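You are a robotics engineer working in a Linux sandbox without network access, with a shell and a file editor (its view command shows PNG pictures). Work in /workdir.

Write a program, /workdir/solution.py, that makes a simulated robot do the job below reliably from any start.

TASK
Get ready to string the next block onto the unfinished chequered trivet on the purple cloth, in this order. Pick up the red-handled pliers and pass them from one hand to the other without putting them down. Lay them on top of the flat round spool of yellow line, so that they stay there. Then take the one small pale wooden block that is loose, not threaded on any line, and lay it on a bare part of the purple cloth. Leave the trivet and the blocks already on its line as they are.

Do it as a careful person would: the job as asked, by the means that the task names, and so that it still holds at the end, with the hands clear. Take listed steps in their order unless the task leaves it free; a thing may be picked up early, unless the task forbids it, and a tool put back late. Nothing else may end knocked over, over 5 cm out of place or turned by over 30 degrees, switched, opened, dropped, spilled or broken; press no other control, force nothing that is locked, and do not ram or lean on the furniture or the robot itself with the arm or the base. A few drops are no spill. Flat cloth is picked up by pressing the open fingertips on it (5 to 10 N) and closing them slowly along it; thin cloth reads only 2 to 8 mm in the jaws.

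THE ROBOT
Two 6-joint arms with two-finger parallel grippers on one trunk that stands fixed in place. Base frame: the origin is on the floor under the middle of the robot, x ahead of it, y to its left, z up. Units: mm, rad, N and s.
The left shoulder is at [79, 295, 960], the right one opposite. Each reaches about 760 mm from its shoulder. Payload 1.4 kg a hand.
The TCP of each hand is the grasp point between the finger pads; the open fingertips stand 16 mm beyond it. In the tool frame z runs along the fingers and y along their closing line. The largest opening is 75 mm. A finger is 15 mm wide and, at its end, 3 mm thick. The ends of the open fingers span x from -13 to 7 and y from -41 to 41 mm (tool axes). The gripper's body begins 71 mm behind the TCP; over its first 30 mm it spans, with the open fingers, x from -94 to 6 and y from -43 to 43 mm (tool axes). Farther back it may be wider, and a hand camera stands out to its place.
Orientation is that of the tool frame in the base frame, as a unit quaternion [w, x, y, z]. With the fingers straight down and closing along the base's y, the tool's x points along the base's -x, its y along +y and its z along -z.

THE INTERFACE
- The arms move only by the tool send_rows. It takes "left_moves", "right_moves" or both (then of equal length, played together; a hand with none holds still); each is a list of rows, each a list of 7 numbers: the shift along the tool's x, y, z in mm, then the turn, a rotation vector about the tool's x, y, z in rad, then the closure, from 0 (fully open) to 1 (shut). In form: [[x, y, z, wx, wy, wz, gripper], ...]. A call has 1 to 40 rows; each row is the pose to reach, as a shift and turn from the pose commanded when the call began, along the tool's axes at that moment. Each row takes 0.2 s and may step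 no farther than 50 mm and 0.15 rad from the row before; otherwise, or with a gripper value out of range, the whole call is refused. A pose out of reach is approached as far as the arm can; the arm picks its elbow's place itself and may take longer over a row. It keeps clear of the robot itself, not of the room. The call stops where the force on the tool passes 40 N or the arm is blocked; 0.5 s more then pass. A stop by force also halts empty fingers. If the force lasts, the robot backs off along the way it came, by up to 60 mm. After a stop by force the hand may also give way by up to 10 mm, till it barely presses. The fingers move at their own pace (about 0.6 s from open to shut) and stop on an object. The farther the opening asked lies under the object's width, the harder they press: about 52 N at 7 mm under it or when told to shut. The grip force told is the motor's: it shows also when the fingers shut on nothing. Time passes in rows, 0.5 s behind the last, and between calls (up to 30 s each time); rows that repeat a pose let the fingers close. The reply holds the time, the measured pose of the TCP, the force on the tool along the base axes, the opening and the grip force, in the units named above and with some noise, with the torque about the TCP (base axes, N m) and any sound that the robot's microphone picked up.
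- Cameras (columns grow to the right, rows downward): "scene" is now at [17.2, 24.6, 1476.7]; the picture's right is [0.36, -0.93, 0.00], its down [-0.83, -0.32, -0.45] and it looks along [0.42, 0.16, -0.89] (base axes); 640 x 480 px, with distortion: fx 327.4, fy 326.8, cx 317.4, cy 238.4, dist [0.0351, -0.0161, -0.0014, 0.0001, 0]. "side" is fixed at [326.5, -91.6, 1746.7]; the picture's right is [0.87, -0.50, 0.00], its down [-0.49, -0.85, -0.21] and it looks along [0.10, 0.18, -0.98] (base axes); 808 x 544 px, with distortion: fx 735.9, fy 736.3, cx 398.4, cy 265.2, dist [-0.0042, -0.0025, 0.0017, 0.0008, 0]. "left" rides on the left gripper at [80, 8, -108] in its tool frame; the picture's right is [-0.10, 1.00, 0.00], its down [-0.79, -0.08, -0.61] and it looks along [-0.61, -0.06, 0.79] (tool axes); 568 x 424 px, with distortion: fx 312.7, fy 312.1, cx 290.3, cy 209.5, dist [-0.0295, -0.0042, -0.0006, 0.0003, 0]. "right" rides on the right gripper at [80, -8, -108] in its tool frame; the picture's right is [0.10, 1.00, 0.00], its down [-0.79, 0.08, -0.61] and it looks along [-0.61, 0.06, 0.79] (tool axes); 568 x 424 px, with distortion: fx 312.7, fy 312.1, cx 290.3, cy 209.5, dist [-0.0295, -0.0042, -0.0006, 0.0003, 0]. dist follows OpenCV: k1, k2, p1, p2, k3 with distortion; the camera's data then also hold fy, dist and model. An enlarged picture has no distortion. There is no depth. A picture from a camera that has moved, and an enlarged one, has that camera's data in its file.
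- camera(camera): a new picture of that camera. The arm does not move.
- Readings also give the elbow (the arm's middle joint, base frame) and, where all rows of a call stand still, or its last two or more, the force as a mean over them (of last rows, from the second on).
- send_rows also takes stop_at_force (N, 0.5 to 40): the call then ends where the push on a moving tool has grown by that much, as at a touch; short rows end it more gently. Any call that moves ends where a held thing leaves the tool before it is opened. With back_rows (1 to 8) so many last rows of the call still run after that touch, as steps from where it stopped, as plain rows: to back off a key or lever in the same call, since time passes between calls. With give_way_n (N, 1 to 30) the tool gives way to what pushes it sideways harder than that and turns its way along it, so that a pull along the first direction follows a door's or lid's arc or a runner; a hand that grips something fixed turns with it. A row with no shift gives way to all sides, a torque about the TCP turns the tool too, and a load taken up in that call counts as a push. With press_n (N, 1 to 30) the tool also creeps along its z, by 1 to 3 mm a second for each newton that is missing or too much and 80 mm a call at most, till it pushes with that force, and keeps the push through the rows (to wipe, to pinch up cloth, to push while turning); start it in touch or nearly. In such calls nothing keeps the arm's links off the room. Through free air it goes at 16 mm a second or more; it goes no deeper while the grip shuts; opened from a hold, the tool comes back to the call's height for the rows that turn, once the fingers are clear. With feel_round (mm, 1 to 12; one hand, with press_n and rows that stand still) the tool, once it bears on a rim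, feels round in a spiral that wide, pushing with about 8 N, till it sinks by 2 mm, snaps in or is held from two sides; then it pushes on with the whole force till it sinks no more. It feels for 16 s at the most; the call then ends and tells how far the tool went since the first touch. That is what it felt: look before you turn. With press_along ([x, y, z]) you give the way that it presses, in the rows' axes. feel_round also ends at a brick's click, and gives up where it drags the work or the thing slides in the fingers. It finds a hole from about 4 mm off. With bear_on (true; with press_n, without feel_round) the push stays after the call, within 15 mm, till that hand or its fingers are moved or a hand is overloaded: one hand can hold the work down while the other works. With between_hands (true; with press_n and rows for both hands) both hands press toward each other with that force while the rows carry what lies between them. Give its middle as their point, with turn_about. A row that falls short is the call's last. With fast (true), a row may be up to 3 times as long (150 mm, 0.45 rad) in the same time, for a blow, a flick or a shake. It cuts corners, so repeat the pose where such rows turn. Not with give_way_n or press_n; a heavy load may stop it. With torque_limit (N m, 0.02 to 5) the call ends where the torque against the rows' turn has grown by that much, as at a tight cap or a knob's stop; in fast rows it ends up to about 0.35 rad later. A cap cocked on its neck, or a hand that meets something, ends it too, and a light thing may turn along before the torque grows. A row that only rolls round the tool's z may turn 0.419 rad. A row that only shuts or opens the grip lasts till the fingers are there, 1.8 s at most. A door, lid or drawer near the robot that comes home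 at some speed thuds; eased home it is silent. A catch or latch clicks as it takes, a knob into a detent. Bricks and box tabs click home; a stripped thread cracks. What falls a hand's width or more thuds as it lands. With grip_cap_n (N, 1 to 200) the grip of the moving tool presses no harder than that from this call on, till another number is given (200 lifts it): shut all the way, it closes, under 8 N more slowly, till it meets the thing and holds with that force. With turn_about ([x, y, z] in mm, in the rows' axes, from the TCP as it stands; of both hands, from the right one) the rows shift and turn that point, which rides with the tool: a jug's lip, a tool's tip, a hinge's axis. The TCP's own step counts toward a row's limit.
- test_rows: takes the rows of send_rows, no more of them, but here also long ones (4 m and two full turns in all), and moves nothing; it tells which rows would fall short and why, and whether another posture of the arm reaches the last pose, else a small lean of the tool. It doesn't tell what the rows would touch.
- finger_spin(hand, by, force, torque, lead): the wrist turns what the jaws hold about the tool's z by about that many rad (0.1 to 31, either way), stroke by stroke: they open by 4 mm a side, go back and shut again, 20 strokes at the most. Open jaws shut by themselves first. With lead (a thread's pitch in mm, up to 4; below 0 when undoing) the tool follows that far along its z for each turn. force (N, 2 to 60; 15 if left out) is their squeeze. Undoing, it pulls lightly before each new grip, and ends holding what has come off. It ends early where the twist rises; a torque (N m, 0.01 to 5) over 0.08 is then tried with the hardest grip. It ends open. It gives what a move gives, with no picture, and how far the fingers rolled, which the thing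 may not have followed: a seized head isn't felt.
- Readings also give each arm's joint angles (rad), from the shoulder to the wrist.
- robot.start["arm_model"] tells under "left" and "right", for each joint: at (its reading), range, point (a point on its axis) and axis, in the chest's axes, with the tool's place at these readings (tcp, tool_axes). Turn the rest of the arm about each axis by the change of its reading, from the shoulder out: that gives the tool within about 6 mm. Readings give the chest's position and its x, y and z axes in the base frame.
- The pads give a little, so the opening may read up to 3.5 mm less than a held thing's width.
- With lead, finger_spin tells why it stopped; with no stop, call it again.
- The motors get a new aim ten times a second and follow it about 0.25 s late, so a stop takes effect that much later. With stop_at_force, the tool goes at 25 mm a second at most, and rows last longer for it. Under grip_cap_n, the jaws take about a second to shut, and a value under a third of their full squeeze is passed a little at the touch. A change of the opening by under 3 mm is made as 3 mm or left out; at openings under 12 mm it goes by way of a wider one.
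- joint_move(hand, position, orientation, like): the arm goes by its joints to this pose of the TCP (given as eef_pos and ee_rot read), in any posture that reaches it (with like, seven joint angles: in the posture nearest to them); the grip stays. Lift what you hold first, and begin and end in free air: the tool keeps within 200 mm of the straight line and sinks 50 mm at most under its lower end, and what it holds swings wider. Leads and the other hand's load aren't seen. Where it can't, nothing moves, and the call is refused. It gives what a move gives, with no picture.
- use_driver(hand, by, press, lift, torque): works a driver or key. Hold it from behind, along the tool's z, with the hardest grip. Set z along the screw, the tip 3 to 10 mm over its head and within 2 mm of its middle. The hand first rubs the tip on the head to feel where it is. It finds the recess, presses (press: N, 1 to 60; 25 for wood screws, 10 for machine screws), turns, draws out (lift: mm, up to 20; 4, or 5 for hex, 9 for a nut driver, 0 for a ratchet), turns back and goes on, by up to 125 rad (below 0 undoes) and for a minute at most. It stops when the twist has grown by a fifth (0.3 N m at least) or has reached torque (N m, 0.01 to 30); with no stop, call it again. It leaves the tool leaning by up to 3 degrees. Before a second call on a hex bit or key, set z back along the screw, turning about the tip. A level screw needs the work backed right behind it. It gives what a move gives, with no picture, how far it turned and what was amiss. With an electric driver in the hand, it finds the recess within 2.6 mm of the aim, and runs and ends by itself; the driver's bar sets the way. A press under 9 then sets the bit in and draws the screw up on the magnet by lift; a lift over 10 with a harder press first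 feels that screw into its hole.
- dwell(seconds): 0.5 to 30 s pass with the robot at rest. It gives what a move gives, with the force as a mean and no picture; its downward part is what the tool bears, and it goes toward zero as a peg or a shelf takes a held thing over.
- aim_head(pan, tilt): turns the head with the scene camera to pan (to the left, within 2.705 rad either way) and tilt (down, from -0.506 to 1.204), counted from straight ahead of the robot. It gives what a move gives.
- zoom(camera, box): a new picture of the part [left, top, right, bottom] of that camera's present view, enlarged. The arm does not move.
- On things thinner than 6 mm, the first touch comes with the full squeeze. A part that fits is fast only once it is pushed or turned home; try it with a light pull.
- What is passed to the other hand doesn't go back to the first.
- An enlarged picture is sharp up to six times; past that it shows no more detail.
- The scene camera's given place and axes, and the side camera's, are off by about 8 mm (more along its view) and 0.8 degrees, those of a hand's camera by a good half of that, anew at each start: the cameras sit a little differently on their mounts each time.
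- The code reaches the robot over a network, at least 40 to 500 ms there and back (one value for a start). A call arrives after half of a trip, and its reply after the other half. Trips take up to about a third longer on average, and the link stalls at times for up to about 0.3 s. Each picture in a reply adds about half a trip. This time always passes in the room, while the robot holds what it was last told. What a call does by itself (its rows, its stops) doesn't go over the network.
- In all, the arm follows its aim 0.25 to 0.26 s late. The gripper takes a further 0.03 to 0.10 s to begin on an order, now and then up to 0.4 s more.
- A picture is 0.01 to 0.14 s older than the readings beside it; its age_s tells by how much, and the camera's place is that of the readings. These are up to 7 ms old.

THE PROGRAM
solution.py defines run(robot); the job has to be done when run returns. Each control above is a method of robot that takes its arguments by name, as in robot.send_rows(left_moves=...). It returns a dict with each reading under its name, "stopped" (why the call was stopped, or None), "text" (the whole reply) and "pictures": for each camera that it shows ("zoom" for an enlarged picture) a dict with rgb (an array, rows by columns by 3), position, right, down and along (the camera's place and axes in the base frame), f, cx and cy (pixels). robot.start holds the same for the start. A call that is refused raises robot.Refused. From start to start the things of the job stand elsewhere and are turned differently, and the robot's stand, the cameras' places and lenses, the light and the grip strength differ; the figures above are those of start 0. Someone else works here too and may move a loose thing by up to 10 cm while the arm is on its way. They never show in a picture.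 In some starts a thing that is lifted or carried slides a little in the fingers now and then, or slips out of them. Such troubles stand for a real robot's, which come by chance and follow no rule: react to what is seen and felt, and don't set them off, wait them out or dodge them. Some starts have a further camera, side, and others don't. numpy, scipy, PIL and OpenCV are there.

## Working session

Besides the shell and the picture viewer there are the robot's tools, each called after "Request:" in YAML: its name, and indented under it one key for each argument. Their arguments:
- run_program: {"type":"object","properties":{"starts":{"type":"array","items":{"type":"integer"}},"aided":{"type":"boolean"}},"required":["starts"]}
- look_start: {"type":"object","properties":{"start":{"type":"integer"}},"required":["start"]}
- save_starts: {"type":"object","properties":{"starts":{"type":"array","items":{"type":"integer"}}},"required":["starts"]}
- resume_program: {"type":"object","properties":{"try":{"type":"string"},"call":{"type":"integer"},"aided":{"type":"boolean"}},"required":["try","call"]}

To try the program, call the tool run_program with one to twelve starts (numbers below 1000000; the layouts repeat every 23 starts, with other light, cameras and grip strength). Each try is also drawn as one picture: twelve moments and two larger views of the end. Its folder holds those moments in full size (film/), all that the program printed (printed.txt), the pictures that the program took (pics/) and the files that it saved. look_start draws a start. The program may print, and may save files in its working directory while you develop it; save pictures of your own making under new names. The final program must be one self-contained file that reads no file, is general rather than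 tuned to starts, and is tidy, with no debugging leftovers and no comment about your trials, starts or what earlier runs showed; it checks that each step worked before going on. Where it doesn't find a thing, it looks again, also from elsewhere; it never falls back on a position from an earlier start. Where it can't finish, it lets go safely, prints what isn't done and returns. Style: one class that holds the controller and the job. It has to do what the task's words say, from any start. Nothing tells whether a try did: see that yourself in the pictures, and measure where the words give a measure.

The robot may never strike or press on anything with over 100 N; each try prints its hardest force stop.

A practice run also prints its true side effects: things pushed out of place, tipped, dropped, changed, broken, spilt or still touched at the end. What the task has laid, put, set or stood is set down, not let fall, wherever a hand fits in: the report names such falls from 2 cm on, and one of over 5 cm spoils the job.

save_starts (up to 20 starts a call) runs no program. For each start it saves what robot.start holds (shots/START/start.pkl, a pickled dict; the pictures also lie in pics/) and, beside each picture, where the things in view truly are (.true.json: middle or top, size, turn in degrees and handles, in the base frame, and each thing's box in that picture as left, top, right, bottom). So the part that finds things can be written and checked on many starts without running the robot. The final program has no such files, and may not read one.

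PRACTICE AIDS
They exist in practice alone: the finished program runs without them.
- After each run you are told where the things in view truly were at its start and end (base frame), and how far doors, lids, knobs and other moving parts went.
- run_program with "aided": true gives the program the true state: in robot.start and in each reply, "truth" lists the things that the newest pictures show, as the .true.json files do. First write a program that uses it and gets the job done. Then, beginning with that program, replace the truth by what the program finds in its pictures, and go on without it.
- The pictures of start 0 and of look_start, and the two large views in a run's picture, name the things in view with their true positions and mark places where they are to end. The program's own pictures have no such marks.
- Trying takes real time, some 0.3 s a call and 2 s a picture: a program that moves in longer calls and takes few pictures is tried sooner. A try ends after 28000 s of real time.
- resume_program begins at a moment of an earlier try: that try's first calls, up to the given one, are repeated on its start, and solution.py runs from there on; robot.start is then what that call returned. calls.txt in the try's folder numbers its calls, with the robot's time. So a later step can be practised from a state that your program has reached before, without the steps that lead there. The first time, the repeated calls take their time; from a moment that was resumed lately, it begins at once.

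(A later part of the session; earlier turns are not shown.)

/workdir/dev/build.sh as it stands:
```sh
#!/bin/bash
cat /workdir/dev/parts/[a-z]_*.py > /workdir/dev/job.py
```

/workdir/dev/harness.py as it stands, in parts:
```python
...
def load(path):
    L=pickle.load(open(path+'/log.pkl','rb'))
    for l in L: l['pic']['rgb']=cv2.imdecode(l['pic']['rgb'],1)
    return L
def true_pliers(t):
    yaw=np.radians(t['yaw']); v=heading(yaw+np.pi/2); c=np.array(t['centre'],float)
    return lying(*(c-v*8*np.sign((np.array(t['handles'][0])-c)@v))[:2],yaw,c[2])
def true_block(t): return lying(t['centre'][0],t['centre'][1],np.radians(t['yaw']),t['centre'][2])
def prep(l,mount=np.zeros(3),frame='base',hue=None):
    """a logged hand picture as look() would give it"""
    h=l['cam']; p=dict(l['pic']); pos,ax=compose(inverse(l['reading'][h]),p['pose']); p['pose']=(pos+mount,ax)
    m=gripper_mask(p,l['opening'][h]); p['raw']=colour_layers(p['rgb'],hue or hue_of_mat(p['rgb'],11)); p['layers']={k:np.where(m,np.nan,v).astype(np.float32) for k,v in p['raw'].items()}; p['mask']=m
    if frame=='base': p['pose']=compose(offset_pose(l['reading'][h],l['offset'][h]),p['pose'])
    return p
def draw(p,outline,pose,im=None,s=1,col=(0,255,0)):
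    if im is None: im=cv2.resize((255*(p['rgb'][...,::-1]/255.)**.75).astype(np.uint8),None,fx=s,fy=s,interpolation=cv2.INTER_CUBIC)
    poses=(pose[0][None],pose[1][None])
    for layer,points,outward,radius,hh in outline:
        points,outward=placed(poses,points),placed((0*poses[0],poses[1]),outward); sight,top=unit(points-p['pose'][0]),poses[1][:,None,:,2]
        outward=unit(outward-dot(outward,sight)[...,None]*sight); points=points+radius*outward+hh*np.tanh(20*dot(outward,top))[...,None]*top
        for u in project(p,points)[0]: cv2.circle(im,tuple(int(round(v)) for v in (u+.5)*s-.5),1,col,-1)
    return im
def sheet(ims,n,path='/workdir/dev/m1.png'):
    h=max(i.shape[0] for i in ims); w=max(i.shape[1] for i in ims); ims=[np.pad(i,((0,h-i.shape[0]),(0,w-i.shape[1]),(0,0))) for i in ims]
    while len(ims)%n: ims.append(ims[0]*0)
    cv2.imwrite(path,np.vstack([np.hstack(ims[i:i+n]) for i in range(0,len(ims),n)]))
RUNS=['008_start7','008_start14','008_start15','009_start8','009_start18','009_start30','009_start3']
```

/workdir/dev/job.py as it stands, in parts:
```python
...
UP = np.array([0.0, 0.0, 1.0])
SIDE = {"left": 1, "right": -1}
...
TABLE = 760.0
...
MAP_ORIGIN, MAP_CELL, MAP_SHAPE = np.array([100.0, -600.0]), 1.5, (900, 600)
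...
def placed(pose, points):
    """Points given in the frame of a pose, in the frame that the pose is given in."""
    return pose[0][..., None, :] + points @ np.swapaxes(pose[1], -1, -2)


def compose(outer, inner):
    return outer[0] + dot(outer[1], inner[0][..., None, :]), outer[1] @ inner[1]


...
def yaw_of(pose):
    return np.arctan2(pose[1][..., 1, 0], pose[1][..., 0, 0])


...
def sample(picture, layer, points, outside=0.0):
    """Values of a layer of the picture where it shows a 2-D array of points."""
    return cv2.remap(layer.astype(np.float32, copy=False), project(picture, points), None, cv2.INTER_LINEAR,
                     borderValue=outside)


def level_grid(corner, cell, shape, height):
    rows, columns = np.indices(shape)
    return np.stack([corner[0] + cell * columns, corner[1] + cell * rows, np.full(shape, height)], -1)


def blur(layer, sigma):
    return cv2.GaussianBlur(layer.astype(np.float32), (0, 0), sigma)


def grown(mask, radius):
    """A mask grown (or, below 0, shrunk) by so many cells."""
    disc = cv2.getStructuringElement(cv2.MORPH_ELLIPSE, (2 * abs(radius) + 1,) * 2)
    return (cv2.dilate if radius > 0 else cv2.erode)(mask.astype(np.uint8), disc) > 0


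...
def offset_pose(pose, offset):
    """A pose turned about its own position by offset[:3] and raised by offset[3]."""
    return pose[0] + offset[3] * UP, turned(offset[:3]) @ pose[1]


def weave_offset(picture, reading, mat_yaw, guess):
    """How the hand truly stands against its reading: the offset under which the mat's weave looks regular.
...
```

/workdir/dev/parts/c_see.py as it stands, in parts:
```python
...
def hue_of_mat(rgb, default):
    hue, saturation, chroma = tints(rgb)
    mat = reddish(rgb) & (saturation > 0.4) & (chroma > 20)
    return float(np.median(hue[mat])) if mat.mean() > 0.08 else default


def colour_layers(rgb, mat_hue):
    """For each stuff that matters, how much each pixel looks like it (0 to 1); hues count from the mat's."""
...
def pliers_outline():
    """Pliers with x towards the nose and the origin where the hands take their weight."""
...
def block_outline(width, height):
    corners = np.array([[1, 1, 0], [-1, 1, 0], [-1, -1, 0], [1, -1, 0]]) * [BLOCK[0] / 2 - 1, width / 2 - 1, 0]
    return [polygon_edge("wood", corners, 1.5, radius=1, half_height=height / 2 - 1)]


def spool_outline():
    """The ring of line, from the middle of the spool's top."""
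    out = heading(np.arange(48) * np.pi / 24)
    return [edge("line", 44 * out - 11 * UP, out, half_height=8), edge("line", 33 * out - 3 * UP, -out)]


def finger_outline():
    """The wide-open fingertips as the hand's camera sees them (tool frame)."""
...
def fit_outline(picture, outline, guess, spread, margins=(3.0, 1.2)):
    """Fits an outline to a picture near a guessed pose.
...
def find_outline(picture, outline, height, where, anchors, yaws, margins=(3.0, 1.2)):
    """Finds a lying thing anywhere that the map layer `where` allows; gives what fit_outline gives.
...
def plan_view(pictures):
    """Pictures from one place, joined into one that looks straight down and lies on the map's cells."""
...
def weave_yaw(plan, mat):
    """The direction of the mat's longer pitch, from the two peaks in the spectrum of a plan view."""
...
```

```bash
cd /workdir; cat >> dev/parts/c_see.py <<'E'


def largest(mask):
    """The largest connected part of a mask."""
    _, labels, stats, _ = cv2.connectedComponentsWithStats(mask.astype(np.uint8), connectivity=4)
    return labels == 1 + stats[1:, cv2.CC_STAT_AREA].argmax() if len(stats) > 1 else mask


def filled(mask, convex=False):
    """A mask with its holes filled, or with each part's convex hull filled."""
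    contours = cv2.findContours(mask.astype(np.uint8), cv2.RETR_EXTERNAL, cv2.CHAIN_APPROX_SIMPLE)[0]
    contours = [cv2.convexHull(contour) for contour in contours] if convex else contours
    return cv2.drawContours(np.zeros(mask.shape, np.uint8), contours, -1, 1, -1) > 0


def distance_from(mask):
    """For each map cell, the distance to the mask in mm."""
    return cv2.distanceTransform((~mask).astype(np.uint8), cv2.DIST_L2, 5) * MAP_CELL
E
dev/build.sh; cat >> dev/harness.py <<'E'
ID=(np.zeros(3),np.eye(3))
def mounts(L):
    M={}
    for h in SIDE:
        for l in L:
            if l['cam']==h and l['opening'][h]>74 and h not in M:
                p=prep(l,frame='tool'); p['layers']=p['raw']; M[h]=-fit_outline(p,finger_outline(),ID,[4,4,4,0,0,0],(2,.7))[0][0]
    return M
def relook(l,M):
    h=l['cam']; p=prep(l,M[h],'tool'); o=weave_offset(p,l['reading'][h],l['mat_yaw'],l['offset'][h]); p['tool']=offset_pose(l['reading'][h],o); p['pose']=compose(p['tool'],p['pose']); return p
def planof(L):
    plan=plan_view([l['pic'] for l in L if l['tag']=='survey' and l['cam']=='scene'][:5]); plan['layers']=colour_layers(plan['rgb'],hue_of_mat(plan['rgb'],11)); return plan
def err(f,t):
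    if f[0] is None: return 'none'
    return '(%.0f %.0f %.0f°) %.2f/%.2f'%(*(f[0][0]-t[0])[:2],(np.degrees(yaw_of(f[0])-yaw_of(t))+180)%360-180,f[1],f[2])
E
cat > dev/t8.py <<'E'
import sys; sys.path.insert(0,'dev')
from harness import *
ims=[]; PY=np.radians(np.arange(0,360,10)); PA=[(0,18,0),(0,-18,0),(-35,20,0),(-35,-20,0)]
for r in RUNS:
    L=load('runs/'+r); plan=planof(L); T=L[5]['T']; t=time.time()
    mat=largest(grown(blur(plan['layers']['mat'],2.5)>.5,-2)); table=filled(mat,True); yaw=weave_yaw(plan,mat)
    bare=largest(blur(plan['layers']['cloth'],2)>.3); cloth=filled(bare,True)
    free=table&~grown(cloth,3)
    fp=find_outline(plan,pliers_outline(),768,free,PA,PY); fb=find_outline(plan,block_outline(13,8),764,free,[(0,0,0)],np.radians(np.arange(0,180,20)),(2.5,1.5))
    fs=find_outline(plan,spool_outline(),782,free,[(38,0,0)],np.radians(np.arange(0,360,15)))
    print(r[4:],'yaw %.1f'%np.degrees(yaw),'P',err(fp,true_pliers(T['pliers'])),'B',err(fb,true_block(T['pale wooden block'])),'S',err(fs,true_block(T['line spool'])),'%.1fs'%(time.time()-t))
    im=draw(plan,block_outline(13,8),fb[0]); draw(plan,spool_outline(),fs[0],im)
    if fp[0] is not None: draw(plan,pliers_outline(),fp[0],im)
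    things=filled(grown(grown(table&~grown(mat,2),-5),5))
    for m,c in((table,(255,255,0)),(things,(255,0,0)),(cloth,(0,255,255))): cv2.drawContours(im,cv2.findContours(m.astype(np.uint8),0,1)[0],-1,c,1)
    if r in RUNS[1:5]: ims.append(im[100:850,:520])
sheet(ims,4)
E
python dev/t8.py
```

```text
start7 yaw 45.0 P (17 18 1°) 0.67/1.00 B (38 -310 48°) 0.53/1.00 S (4 7 -20°) 0.52/1.00 2.2s
start14 yaw 44.2 P (19 -7 -0°) 0.50/1.00 B (360 512 161°) 0.94/1.00 S (-4 -13 20°) 0.52/1.00 2.1s
start15 yaw 179.4 P (6 14 1°) 0.60/1.00 B (1 -5 1°) 0.98/1.00 S (3 -4 154°) 0.67/1.00 2.0s
start8 yaw 45.4 P (16 -2 1°) 0.74/1.00 B (-2 -2 179°) 0.97/1.00 S (-2 0 67°) 0.61/1.00 1.9s
start18 yaw 45.6 P (-9 14 1°) 0.59/1.00 B (15 -2 -2°) 0.99/1.00 S (15 -8 -28°) 0.52/1.00 1.9s
start30 yaw 44.8 P (6 16 1°) 0.67/1.00 B (-10 4 5°) 0.90/1.00 S (-11 6 -135°) 0.51/1.00 1.9s
start3 yaw 44.2 P (-15 -14 -2°) 0.75/1.00 B (-3 -10 178°) 0.96/1.00 S (-3 -11 -9°) 0.64/1.00 2.0s
```

View /workdir/dev/m1.png

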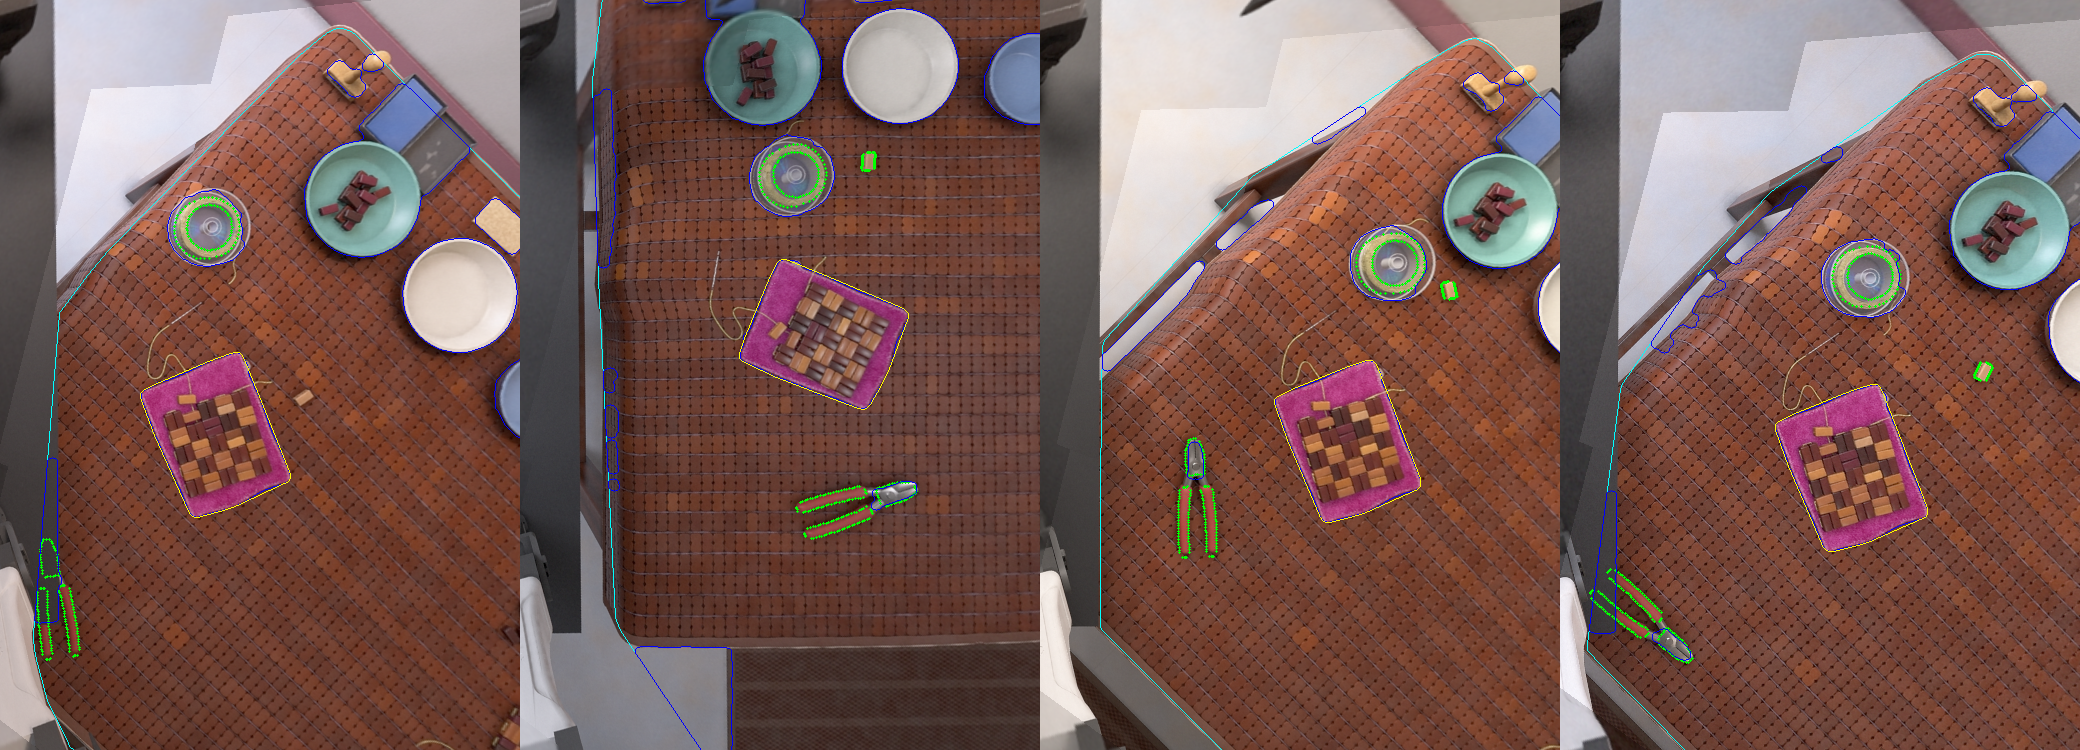

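```bash
cd /workdir; sed -i 's/return lying(\*(c-v\*8/return lying(*(c+v*8/' dev/harness.py; cat > dev/t9.py <<'E'
import sys; sys.path.insert(0,'dev')
from harness import *
PY=np.radians(np.arange(0,360,10)); PA=[(0,18,0),(0,-18,0),(-35,20,0),(-35,-20,0)]
acc={}; ims=[]; G=level_grid(MAP_ORIGIN,MAP_CELL,MAP_SHAPE,TABLE)
def add(k,p,layer,pose,z,rx,ry):
    X=level_grid((-rx,-ry),.25,(ry*8,rx*8),z); v=sample(p,p['layers'][layer],placed(pose,X),np.nan); a=acc.setdefault(k,[0,0]); a[0]=a[0]+np.nan_to_num(v); a[1]=a[1]+np.isfinite(v)
for r in RUNS:
    L=load('runs/'+r); M=mounts(L); out=[]
    for l in L:
        if l['cam'] not in SIDE: continue
        T=l['T']; 
        if l['tag'] in('search','pliers hover','pliers low'):
            p=relook(l,M); t=true_pliers(T['pliers']); f=find_outline(p,pliers_outline(),768,np.linalg.norm((G-t[0])[...,:2],axis=2)<200,PA,PY); out.append('P'+err(f,t))
            if f[1]>.5 and f[2]>.3: add('h',p,'handle',f[0],0,100,35); add('s',p,'steel',f[0],0,100,35)
        if l['tag']=='spool':
            p=relook(l,M); t=true_block(T['line spool']); t=(t[0]+11*UP,t[1]); f=fit_outline(p,spool_outline(),t,[12,12,0,0,0,0]); out.append('S'+err(f,t)); ims.append(draw(p,spool_outline(),f[0])[:240,130:450])
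        if l['tag'] in('block','pull'):
            p=relook(l,M); t=true_block(T['pale wooden block']); f=find_outline(p,block_outline(13,8),764,np.linalg.norm((G-t[0])[...,:2],axis=2)<35,[(0,0,0)],np.radians(np.arange(0,180,20)),(2.5,1.0)); out.append('B'+err(f,t))
    print(r[4:],*out[:16])
A=[cv2.cvtColor((255*acc[k][0]/np.maximum(acc[k][1],1)).astype(np.uint8),8) for k in 'hs']
h=acc['h'][0]/np.maximum(acc['h'][1],1); h=(h+h[::-1])/2
for u in (-84,-80,-70,-60,-50,-40,-30,-20,-10,0,5,10,14,17,19,21):
    c=h[140:,int((u+100)*4)]>.55; i=np.nonzero(c)[0]; print(u,((i[0]+i[-1])/8,(i[-1]-i[0])/8) if len(i) else None,end='; ')
im=np.vstack(A); S=np.vstack([np.hstack(ims[:3]),np.hstack(ims[3:6])]); sheet([im,S],2)
E
python dev/t9.py | sed 's/np.float64//g'
```

```text
start7 P(-7 5 -1°) 0.81/1.00 P(-5 -4 0°) 0.79/0.63 P(-6 -3 1°) 0.78/0.55 B(6 -0 -3°) 0.88/1.00 B(7 -2 2°) 0.95/1.00 S(0 -2 0°) 0.71/1.00 S(-1 -1 0°) 0.61/1.00
start14 P(-5 6 -0°) 0.79/0.97 P(-10 14 -0°) 0.75/0.85 P(-10 14 -0°) 0.79/0.83 B(4 -3 -0°) 0.97/1.00 B(3 -3 -0°) 0.92/1.00 S(-3 1 0°) 0.69/1.00 S(-2 1 0°) 0.70/0.96
start15 Pnone P(0 -2 -0°) 0.71/0.37 P(-9 16 -27°) 0.43/0.84 P(3 -1 0°) 0.50/0.37 P(4 3 0°) 0.47/0.61
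start8 P(-3 -2 1°) 0.78/0.78 P(4 -4 1°) 0.67/0.47 P(4 -4 -1°) 0.68/0.44 B(-2 12 -179°) 0.83/1.00 B(-1 11 -162°) 0.53/1.00 S(1 8 0°) 0.86/0.93 S(1 10 0°) 0.72/1.00 B(-4 -5 -180°) 0.98/1.00 B(-4 -5 180°) 0.97/1.00 B(-4 -5 180°) 0.98/1.00 B(-4 -5 179°) 0.96/1.00 B(-4 -5 177°) 0.97/1.00 B(-4 -5 180°) 0.98/1.00 B(-1 -5 -180°) 0.96/1.00 B(-1 -4 -180°) 0.97/1.00 B(-2 -4 177°) 0.96/1.00
start18 P(-0 -5 -1°) 0.83/0.82 P(-2 -2 -0°) 0.76/0.58 P(-2 -2 -1°) 0.77/0.52 B(0 -5 -0°) 0.95/1.00 B(2 -3 3°) 0.97/1.00 S(-1 0 0°) 0.70/0.93 S(-1 2 0°) 0.67/1.00 B(0 -2 -179°) 1.00/1.00 B(-0 -2 -1°) 1.00/0.75 B(-1 -2 -5°) 1.00/0.41 B(-9 1 -92°) 0.83/0.34 B(1 2 -2°) 0.94/1.00 B(2 3 180°) 0.97/1.00 B(5 -3 -0°) 1.00/1.00 B(5 0 -1°) 1.00/1.00 B(4 -3 -1°) 1.00/0.61
start30 P(-7 4 -1°) 0.73/1.00 P(-6 -4 0°) 0.74/0.65 P(-6 -3 1°) 0.75/0.58 S(-1 -2 0°) 0.70/0.99 S(-1 -2 0°) 0.70/1.00 B(-0 -9 1°) 0.91/1.00 B(2 -6 -0°) 0.94/1.00 B(3 -8 -6°) 0.85/0.66 B(2 -10 -5°) 0.84/0.59 B(1 -5 -2°) 0.92/1.00 B(2 -4 -4°) 0.89/1.00 B(0 -9 0°) 0.92/1.00 B(1 -10 0°) 0.92/1.00 B(3 -11 -6°) 0.87/0.68 B(3 -10 -6°) 0.86/0.64 B(0 -5 -1°) 0.92/1.00
start3 P(1 -1 -0°) 0.76/0.83 P(-2 9 -1°) 0.73/0.58 P(-2 10 -0°) 0.75/0.61 B(-1 -6 -179°) 0.67/1.00 B(-0 -4 -177°) 0.70/1.00 S(-1 8 0°) 0.85/1.00 S(-1 9 0°) 0.63/0.98 B(-4 -3 179°) 0.74/1.00 B(-3 -7 178°) 0.83/0.68 B(4 -9 -88°) 1.00/0.27 Bnone B(-0 -8 179°) 0.57/0.95 B(-3 -1 179°) 0.69/1.00 B(1 -3 180°) 0.99/1.00 B(1 -1 -178°) 1.00/0.82 B(1 -1 -179°) 1.00/0.68
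-84 ((20.75), (3.25)); -80 ((20.25), (6.25)); -70 ((20.5), (7.0)); -60 ((20.375), (7.375)); -50 ((20.5), (7.5)); -40 ((20.625), (7.625)); -30 ((20.0), (7.5)); -20 ((19.0), (7.75)); -10 ((17.875), (7.875)); 0 ((16.375), (8.625)); 5 ((15.25), (9.25)); 10 ((14.75), (9.75)); 14 ((14.375), (9.375)); 17 ((14.375), (8.125)); 19 ((18.5), (2.25)); 21 None; 
```

View /workdir/dev/m1.png

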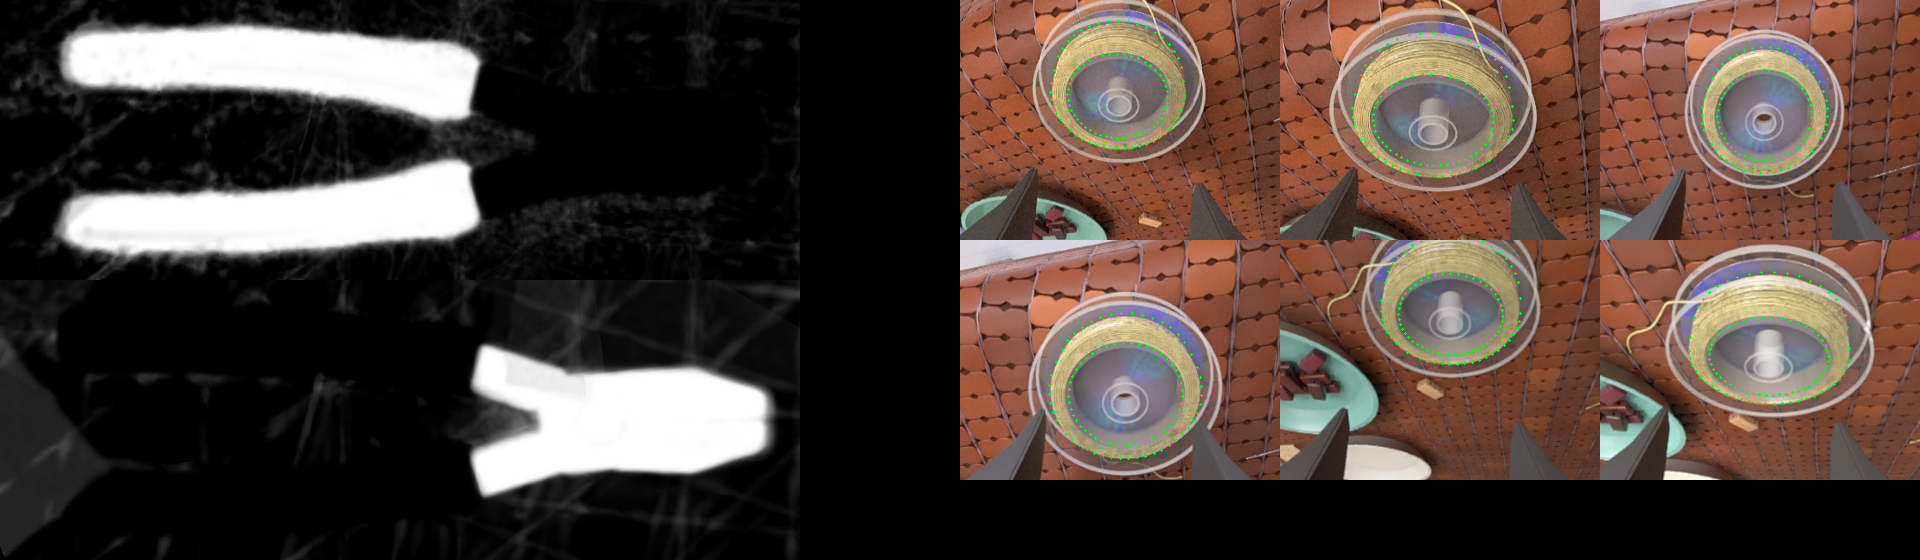

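```bash
cd /workdir; ls; ls dev dev/parts runs; cat dev/build.sh; cat dev/parts/a_geom.py dev/parts/b_cam.py
```

```text
dev
pics
runs
shots
solution.py
start0
dev:
__pycache__
base.py
base2.py
base3.py
build.sh
cat.py
exp1.py
harness.py
job.py
kin.py
lat1.py
m1.png
m2.png
mont.py
parts
plate.py
plotid.py
rect.py
summ.py
summ2.py
t1.py
t2.py
t3.py
t4.py
t5.py
t6.py
t7.py
t8.py
t9.py
weave.py

dev/parts:
a_geom.py
b_cam.py
c_see.py
d_motion.py
e_plan.py

runs:
003_start0
004_start0
004_start1
005_start0
006_start2
007_start0
008_start14
008_start15
008_start7
009_start18
009_start3
009_start30
009_start8
#!/bin/bash
cat /workdir/dev/parts/[a-z]_*.py > /workdir/dev/job.py
"""Pass the pliers from hand to hand, lay them on the spool, then lay the loose block on the cloth.

Lengths are in mm and angles in rad.  A pose is a pair (position, axes); the geometric helpers
take whole arrays of poses, so that many candidates can be judged at once.
"""
import cv2
import numpy as np
from scipy.spatial.transform import Rotation

UP = np.array([0.0, 0.0, 1.0])
SIDE = {"left": 1, "right": -1}
OTHER = {"left": "right", "right": "left"}

# The robot.
UPPER_ARM, FOREARM, WRIST, HAND, TCP_OFFSET, ELBOW_BEND = 264.0, 252.2, 74.0, 166.3, 44.0, 0.2402
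JOINT_LOW = np.array([-2.583, -1.536, 0.035, -1.536, 0.035, -2.059])
JOINT_HIGH = np.array([3.019, 2.059, 3.054, 1.536, 3.107, 2.059])
JOINT_PLAY = np.array([4, 12, 8, 4, 4, 5]) * 1e-3          # what friction holds each joint back by
JOINT_STIFFNESS = np.array([80, 80, 80, 12, 12, 12]) * 1e3   # N mm a rad
PLATE = np.array([[-70.0, -432.0, 830.0], [170.0, 432.0, 895.0]])   # the arms' mounting plate
FULL_OPENING = 75.0
PADS = np.array([-1.0, 0.0, 9.0])                           # where the pads meet a low thing (tool frame)
HOVER = 70.0                                                # how far off a hand stops to look before it comes down

# The things.
TABLE = 760.0
WEAVE = np.array([17.0, 14.87])                             # pitch of the table mat's tiles
BLOCK = np.array([25.0, 13.0, 8.0])
HANDLE = np.array([[-85, 20, 7], [-60, 20.7, 7.2], [-40, 20.5, 7.3], [-20, 19.5, 7.3], [0, 18, 7.3],
                   [12, 16.3, 8.2], [19, 15.2, 7.5]])       # along the pliers: place, offset and radius of a handle
HEAD = np.array([[38, 12, 0], [70, 12, 0], [89, 6, 0.0]])   # one side of the steel head
MAP_ORIGIN, MAP_CELL, MAP_SHAPE = np.array([100.0, -600.0]), 1.5, (900, 600)


def unit(vectors):
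    return vectors / np.maximum(np.linalg.norm(vectors, axis=-1, keepdims=True), 1e-9)


def dot(a, b):
    return np.sum(a * b, axis=-1)


def heading(angle):
    """The level unit vector at this angle from the base's x."""
    return np.stack([np.cos(angle), np.sin(angle), np.zeros_like(angle)], -1)


def turned(vectors):
    """Rotation matrices of rotation vectors."""
    vectors = np.asarray(vectors, float)
    return Rotation.from_rotvec(vectors.reshape(-1, 3)).as_matrix().reshape(vectors.shape + (3,))


def turn_of(axes):
    """Rotation vectors of rotation matrices."""
    return Rotation.from_matrix(axes.reshape(-1, 3, 3)).as_rotvec().reshape(axes.shape[:-1])


def placed(pose, points):
    """Points given in the frame of a pose, in the frame that the pose is given in."""
    return pose[0][..., None, :] + points @ np.swapaxes(pose[1], -1, -2)


def compose(outer, inner):
    return outer[0] + dot(outer[1], inner[0][..., None, :]), outer[1] @ inner[1]


def inverse(pose):
    axes = np.swapaxes(pose[1], -1, -2)
    return -dot(axes, pose[0][..., None, :]), axes


def pointing_down(yaw, tilt=0.0):
    """Tool axes with level jaws, the camera on the side opposite to yaw and the fingers tilted towards yaw."""
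    yaw, tilt = np.broadcast_arrays(np.asarray(yaw, float), np.asarray(tilt, float))
    z = np.sin(tilt)[..., None] * heading(yaw) - np.cos(tilt)[..., None] * UP
    y = heading(yaw + np.pi / 2)
    return np.stack([np.cross(y, z), y, z], -1)


def arm_base(hand):
    return np.array([60.0, 300.0 * SIDE[hand], 960.0])


def forward(hand, q):
    """The tool's pose and the places of shoulder, elbow, wrist and hand joint at these joint angles."""
    side = SIDE[hand]
    out = heading(-side * q[..., 0])

    def link(pitch):
        return np.sin(pitch)[..., None] * out + np.cos(pitch)[..., None] * UP

    pitch = q[..., 1] + q[..., 2] + q[..., 3]
    shoulder = arm_base(hand) + 20 * out
    elbow = shoulder + UPPER_ARM * link(q[..., 1])
    wrist = elbow + FOREARM * link(q[..., 1] + q[..., 2] - ELBOW_BEND)
    knuckle = wrist + WRIST * link(pitch)
    swing, roll = side * (q[..., 4:5] - np.pi / 2), -side * q[..., 5:6]
    z = np.cos(swing) * link(pitch) + np.sin(swing) * np.cross(UP, out)
    unrolled = link(pitch + np.pi / 2)
    x = np.cos(roll) * unrolled + np.sin(roll) * np.cross(z, unrolled)
    pose = knuckle + HAND * z + TCP_OFFSET * x, np.stack([x, np.cross(z, x), z], -1)
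    return pose, (shoulder, elbow, wrist, knuckle)


def solve_arm(hand, pose):
    """Joint angles for a tool pose, and the room left to the arm's limits in mm (below 0: out of reach)."""
    side = SIDE[hand]
    x, z = pose[1][..., 0], pose[1][..., 2]
    knuckle = pose[0] - TCP_OFFSET * x - HAND * z - arm_base(hand)
    azimuth = np.arctan2(knuckle[..., 1], knuckle[..., 0])
    out = heading(azimuth)
    swing = np.arcsin(np.clip(dot(z, np.cross(UP, out)), -1, 1))
    pitch = np.arctan2(dot(z, out), z[..., 2]) % (2 * np.pi)
    ahead, above = dot(knuckle, out) - 20 - WRIST * np.sin(pitch), knuckle[..., 2] - WRIST * np.cos(pitch)
    span = np.hypot(ahead, above)
    bend = np.arccos(np.clip((span ** 2 - UPPER_ARM ** 2 - FOREARM ** 2) / (2 * UPPER_ARM * FOREARM), -1, 1))
    lean = np.arctan2(ahead, above) - np.arctan2(FOREARM * np.sin(bend), UPPER_ARM + FOREARM * np.cos(bend))
    unrolled = np.cos(pitch)[..., None] * out - np.sin(pitch)[..., None] * UP
    roll = np.arctan2(dot(x, np.cross(z, unrolled)), dot(x, unrolled))
    elbow = bend + ELBOW_BEND
    q = np.stack([-side * azimuth, lean, elbow, pitch - lean - elbow, np.pi / 2 + side * swing, -side * roll], -1)
    return q, np.minimum(UPPER_ARM + FOREARM - span, joint_room(q))


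def joint_room(q):
    """How far the joints are from their ends, as the way of a point 100 mm from the axis."""
    return 100 * np.minimum(q - JOINT_LOW, JOINT_HIGH - q).min(-1)


def sag(hand, q, weight):
    """How far a weight at the TCP (N) deflects each joint."""
    height = forward(hand, q)[0][0][..., 2:]
    nudged = forward(hand, q[..., None, :] + 1e-3 * np.eye(6))[0][0][..., 2]
    return -weight * (nudged - height) / 1e-3 / JOINT_STIFFNESS


def fingertips(opening):
    return np.array([[x, side * (opening / 2 + 1.5), 16.0] for side in (-1, 1) for x in (-8, 7)])


def hand_hull(opening):
    """Points that span the gripper behind its fingertips, with its motor and camera (tool frame)."""
    finger = [(8, 17, -20), (9, 33, -55), (9, 33, -68), (-29, 7, -11), (-50, 10, -38), (-91, 10, -52)]
    points = [(x, side * (opening / 2 + y), z) for side in (-1, 1) for x, y, z in finger]
    points += [(x, y, z) for x in (-94, -44, 6) for y in (-43, 0, 43) for z in (-71, -100)]
    points += [(-44 + 34 * np.cos(a), 34 * np.sin(a), z) for a in np.arange(6) * np.pi / 3 for z in (-140, -185)]
    points += [(x, y, z) for y in (-22, 22) for x, z in ((103, -114), (84, -99), (90, -132))]
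    return np.array(points + [(30, 0, -112), (57, 0, -112)], float)


def off_segment(points, start, end):
    """Distance of points from a segment."""
    start, along = start[..., None, :], (end - start)[..., None, :]
    share = np.clip(dot(points - start, along) / dot(along, along), 0, 1)
    return np.linalg.norm(points - start - share[..., None] * along, axis=-1)


def off_plate(points):
    """Distance of points from the mounting plate, below 0 inside it."""
    beyond = np.maximum(PLATE[0] - points, points - PLATE[1])
    return np.linalg.norm(np.maximum(beyond, 0), axis=-1) + np.minimum(beyond.max(-1), 0)


def on_map(layer, points):
    """A map layer's values under these points."""
    cell = np.rint((points[..., :2] - MAP_ORIGIN) / MAP_CELL).astype(int)
    return layer[np.clip(cell[..., 1], 0, MAP_SHAPE[0] - 1), np.clip(cell[..., 0], 0, MAP_SHAPE[1] - 1)]


def short_of(value, wanted):
    return np.maximum(wanted - value, 0)


def grid_of(*values):
    """Every combination of the values, one flat array for each."""
    return [a.ravel() for a in np.meshgrid(*values)]


def minimise(cost, start, spread, rounds=12, count=200):
    """Cross-entropy search.  cost takes an array of candidates; gives the best one and its cost."""
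    random = np.random.default_rng(0)
    best = mean = np.asarray(start, float)
    covariance = np.diag(np.square(np.broadcast_to(spread, best.shape)) + 1e-12)
    for _ in range(rounds):
        steps = random.standard_normal((count, len(best))) @ np.linalg.cholesky(covariance).T
        candidates = np.vstack([best, mean + steps])
        costs = cost(candidates)
        elite = candidates[np.argsort(costs)[:count // 8]]
        covariance = 0.25 * covariance + 0.75 * (elite - mean).T @ (elite - mean) / len(elite)
        best, mean = elite[0], elite.mean(0)
    return best, costs.min()


def yaw_of(pose):
    return np.arctan2(pose[1][..., 1, 0], pose[1][..., 0, 0])


def lying(x, y, yaw, height):
    """Level poses."""
    return np.stack(np.broadcast_arrays(x, y, height), -1).astype(float), turned(np.asarray(yaw)[..., None] * UP)


def standing(spot, axes, opening, height):
    """Tool poses with the pads over a spot and the lowest fingertip at a height."""
    position = spot - axes @ PADS
    position[..., 2] = height - (axes[..., 2, :] @ fingertips(opening).T).min(-1)
    return position, axes


def backed_off(pose, distance):
    """A tool pose drawn back, half upward and half along the fingers."""
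    return pose[0] + distance * unit(UP - pose[1][..., 2]), pose[1]


# ---------------------------------------------------------------------------------------------- pictures

def project(picture, points):
    """Pixel places of points; those behind the camera come out far outside the picture."""
    position, axes = picture["pose"]
    local = (points - position) @ axes
    depth = np.maximum(local[..., 2], 1e-3)
    x, y = local[..., 0] / depth, local[..., 1] / depth
    k1, k2, p1, p2, k3 = picture.get("dist", np.zeros(5))
    r2 = np.minimum(x * x + y * y, 2.0)
    radial = 1 + r2 * (k1 + r2 * (k2 + r2 * k3))
    x, y = (x * radial + 2 * p1 * x * y + p2 * (r2 + 2 * x * x), y * radial + p1 * (r2 + 2 * y * y) + 2 * p2 * x * y)
    pixels = np.stack([picture["cx"] + picture["f"] * x, picture["cy"] + picture.get("fy", picture["f"]) * y], -1)
    return np.clip(pixels, -2e4, 2e4).astype(np.float32)


def sample(picture, layer, points, outside=0.0):
    """Values of a layer of the picture where it shows a 2-D array of points."""
    return cv2.remap(layer.astype(np.float32, copy=False), project(picture, points), None, cv2.INTER_LINEAR,
                     borderValue=outside)


def level_grid(corner, cell, shape, height):
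    rows, columns = np.indices(shape)
    return np.stack([corner[0] + cell * columns, corner[1] + cell * rows, np.full(shape, height)], -1)


def blur(layer, sigma):
    return cv2.GaussianBlur(layer.astype(np.float32), (0, 0), sigma)


def grown(mask, radius):
    """A mask grown (or, below 0, shrunk) by so many cells."""
    disc = cv2.getStructuringElement(cv2.MORPH_ELLIPSE, (2 * abs(radius) + 1,) * 2)
    return (cv2.dilate if radius > 0 else cv2.erode)(mask.astype(np.uint8), disc) > 0


def reddish(rgb):
    """Where a picture has the red-brown of the table mat."""
    r, g, b = np.moveaxis(cv2.blur(rgb.astype(np.float32), (9, 9)), -1, 0)
    return (r > 1.3 * g) & (r > 1.3 * b) & (b < 1.2 * g + 3) & (r > 18)


def offset_pose(pose, offset):
    """A pose turned about its own position by offset[:3] and raised by offset[3]."""
    return pose[0] + offset[3] * UP, turned(offset[:3]) @ pose[1]


def weave_offset(picture, reading, mat_yaw, guess):
    """How the hand truly stands against its reading: the offset under which the mat's weave looks regular.

    The picture's pose is that in the tool frame.  The view is laid onto the table; the phase of the weave's
    two waves must then be the same everywhere, and its drift gives the error in turn and height.
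    """
    cell, size, stride = 1.5, 300, 8
    waves = 2 * np.pi * heading(mat_yaw + np.array([0, np.pi / 2])) / WEAVE[:, None]
    mat = grown(reddish(picture["rgb"]), -2)
    brightness = np.log(picture["rgb"].sum(2) + 20.0)
    prior = np.diag(1 / np.array([0.035, 0.035, 0.035, 6.0]) ** 2)
    offset = guess.copy()
    for spacings in ((1,), (1, 3), (2, 6), (2, 6)):
        tool = offset_pose(reading, offset)
        view = dict(picture, pose=compose(tool, picture["pose"]))
        eye, along = view["pose"][0], view["pose"][1][:, 2]
        height = max(eye[2] - TABLE, 1.0)
        centre = eye[:2] + along[:2] * min(0.7 * height / max(-along[2], 1e-3), 150)
        grid = level_grid(centre - cell * size / 2, cell, (size, size), TABLE)
        depth = (grid - eye) @ along
        seen = ((sample(view, mat, grid) > 0.5) & (depth > 5) & (depth ** 2 < 4 * height * view["f"])).astype(float)
        texture = sample(view, brightness, grid)
        texture = (texture - blur(texture * seen, 5) / (blur(seen, 5) + 1e-4)) * seen
        texture = np.clip(texture / np.sqrt(blur(texture ** 2, 8) / (blur(seen, 8) + 1e-3) + 1e-5), -3, 3)
        covered = blur(seen, 7)[::stride, ::stride] > 0.6
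        rays, levers = grid[::stride, ::stride] - eye, grid[::stride, ::stride] - tool[0]
        moves = [np.cross(axis, levers) for axis in np.eye(3)] + [np.broadcast_to(UP, rays.shape)]
        slides = np.stack([move - rays * move[..., 2:] / rays[..., 2:] for move in moves], -1)
        slopes, drifts = [], []
        for wave in waves:
            phase = grid @ wave
            local = (blur(texture * np.cos(phase), 7) - 1j * blur(texture * np.sin(phase), 7))[::stride, ::stride]
            local, slope = local * covered, wave @ slides
            for n in spacings:
                for a, b in ((np.s_[n:], np.s_[:-n]), (np.s_[:, n:], np.s_[:, :-n])):
                    drift = local[a] * local[b].conj()
                    clear = np.abs(drift) > 0.003
                    slopes.append((slope[a] - slope[b])[clear])
                    drifts.append(drift[clear])
        slopes, drifts = np.concatenate(slopes), np.concatenate(drifts)
        if len(drifts) < 50:
            return guess
        strength, drifts = np.abs(drifts) / np.abs(drifts).mean(), np.angle(drifts)
        weights, scatter = strength, 0.5
        for _ in range(6):
            weighted = slopes.T * weights / (4 * scatter) ** 2
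            step = np.linalg.solve(weighted @ slopes + prior, weighted @ drifts + prior @ (guess - offset))
            misses = drifts - slopes @ step
            scatter = max(0.05, 1.5 * np.median(np.abs(misses)))
            weights = strength / (1 + (misses / (1.5 * scatter)) ** 2)
        offset += step
    return offset
```

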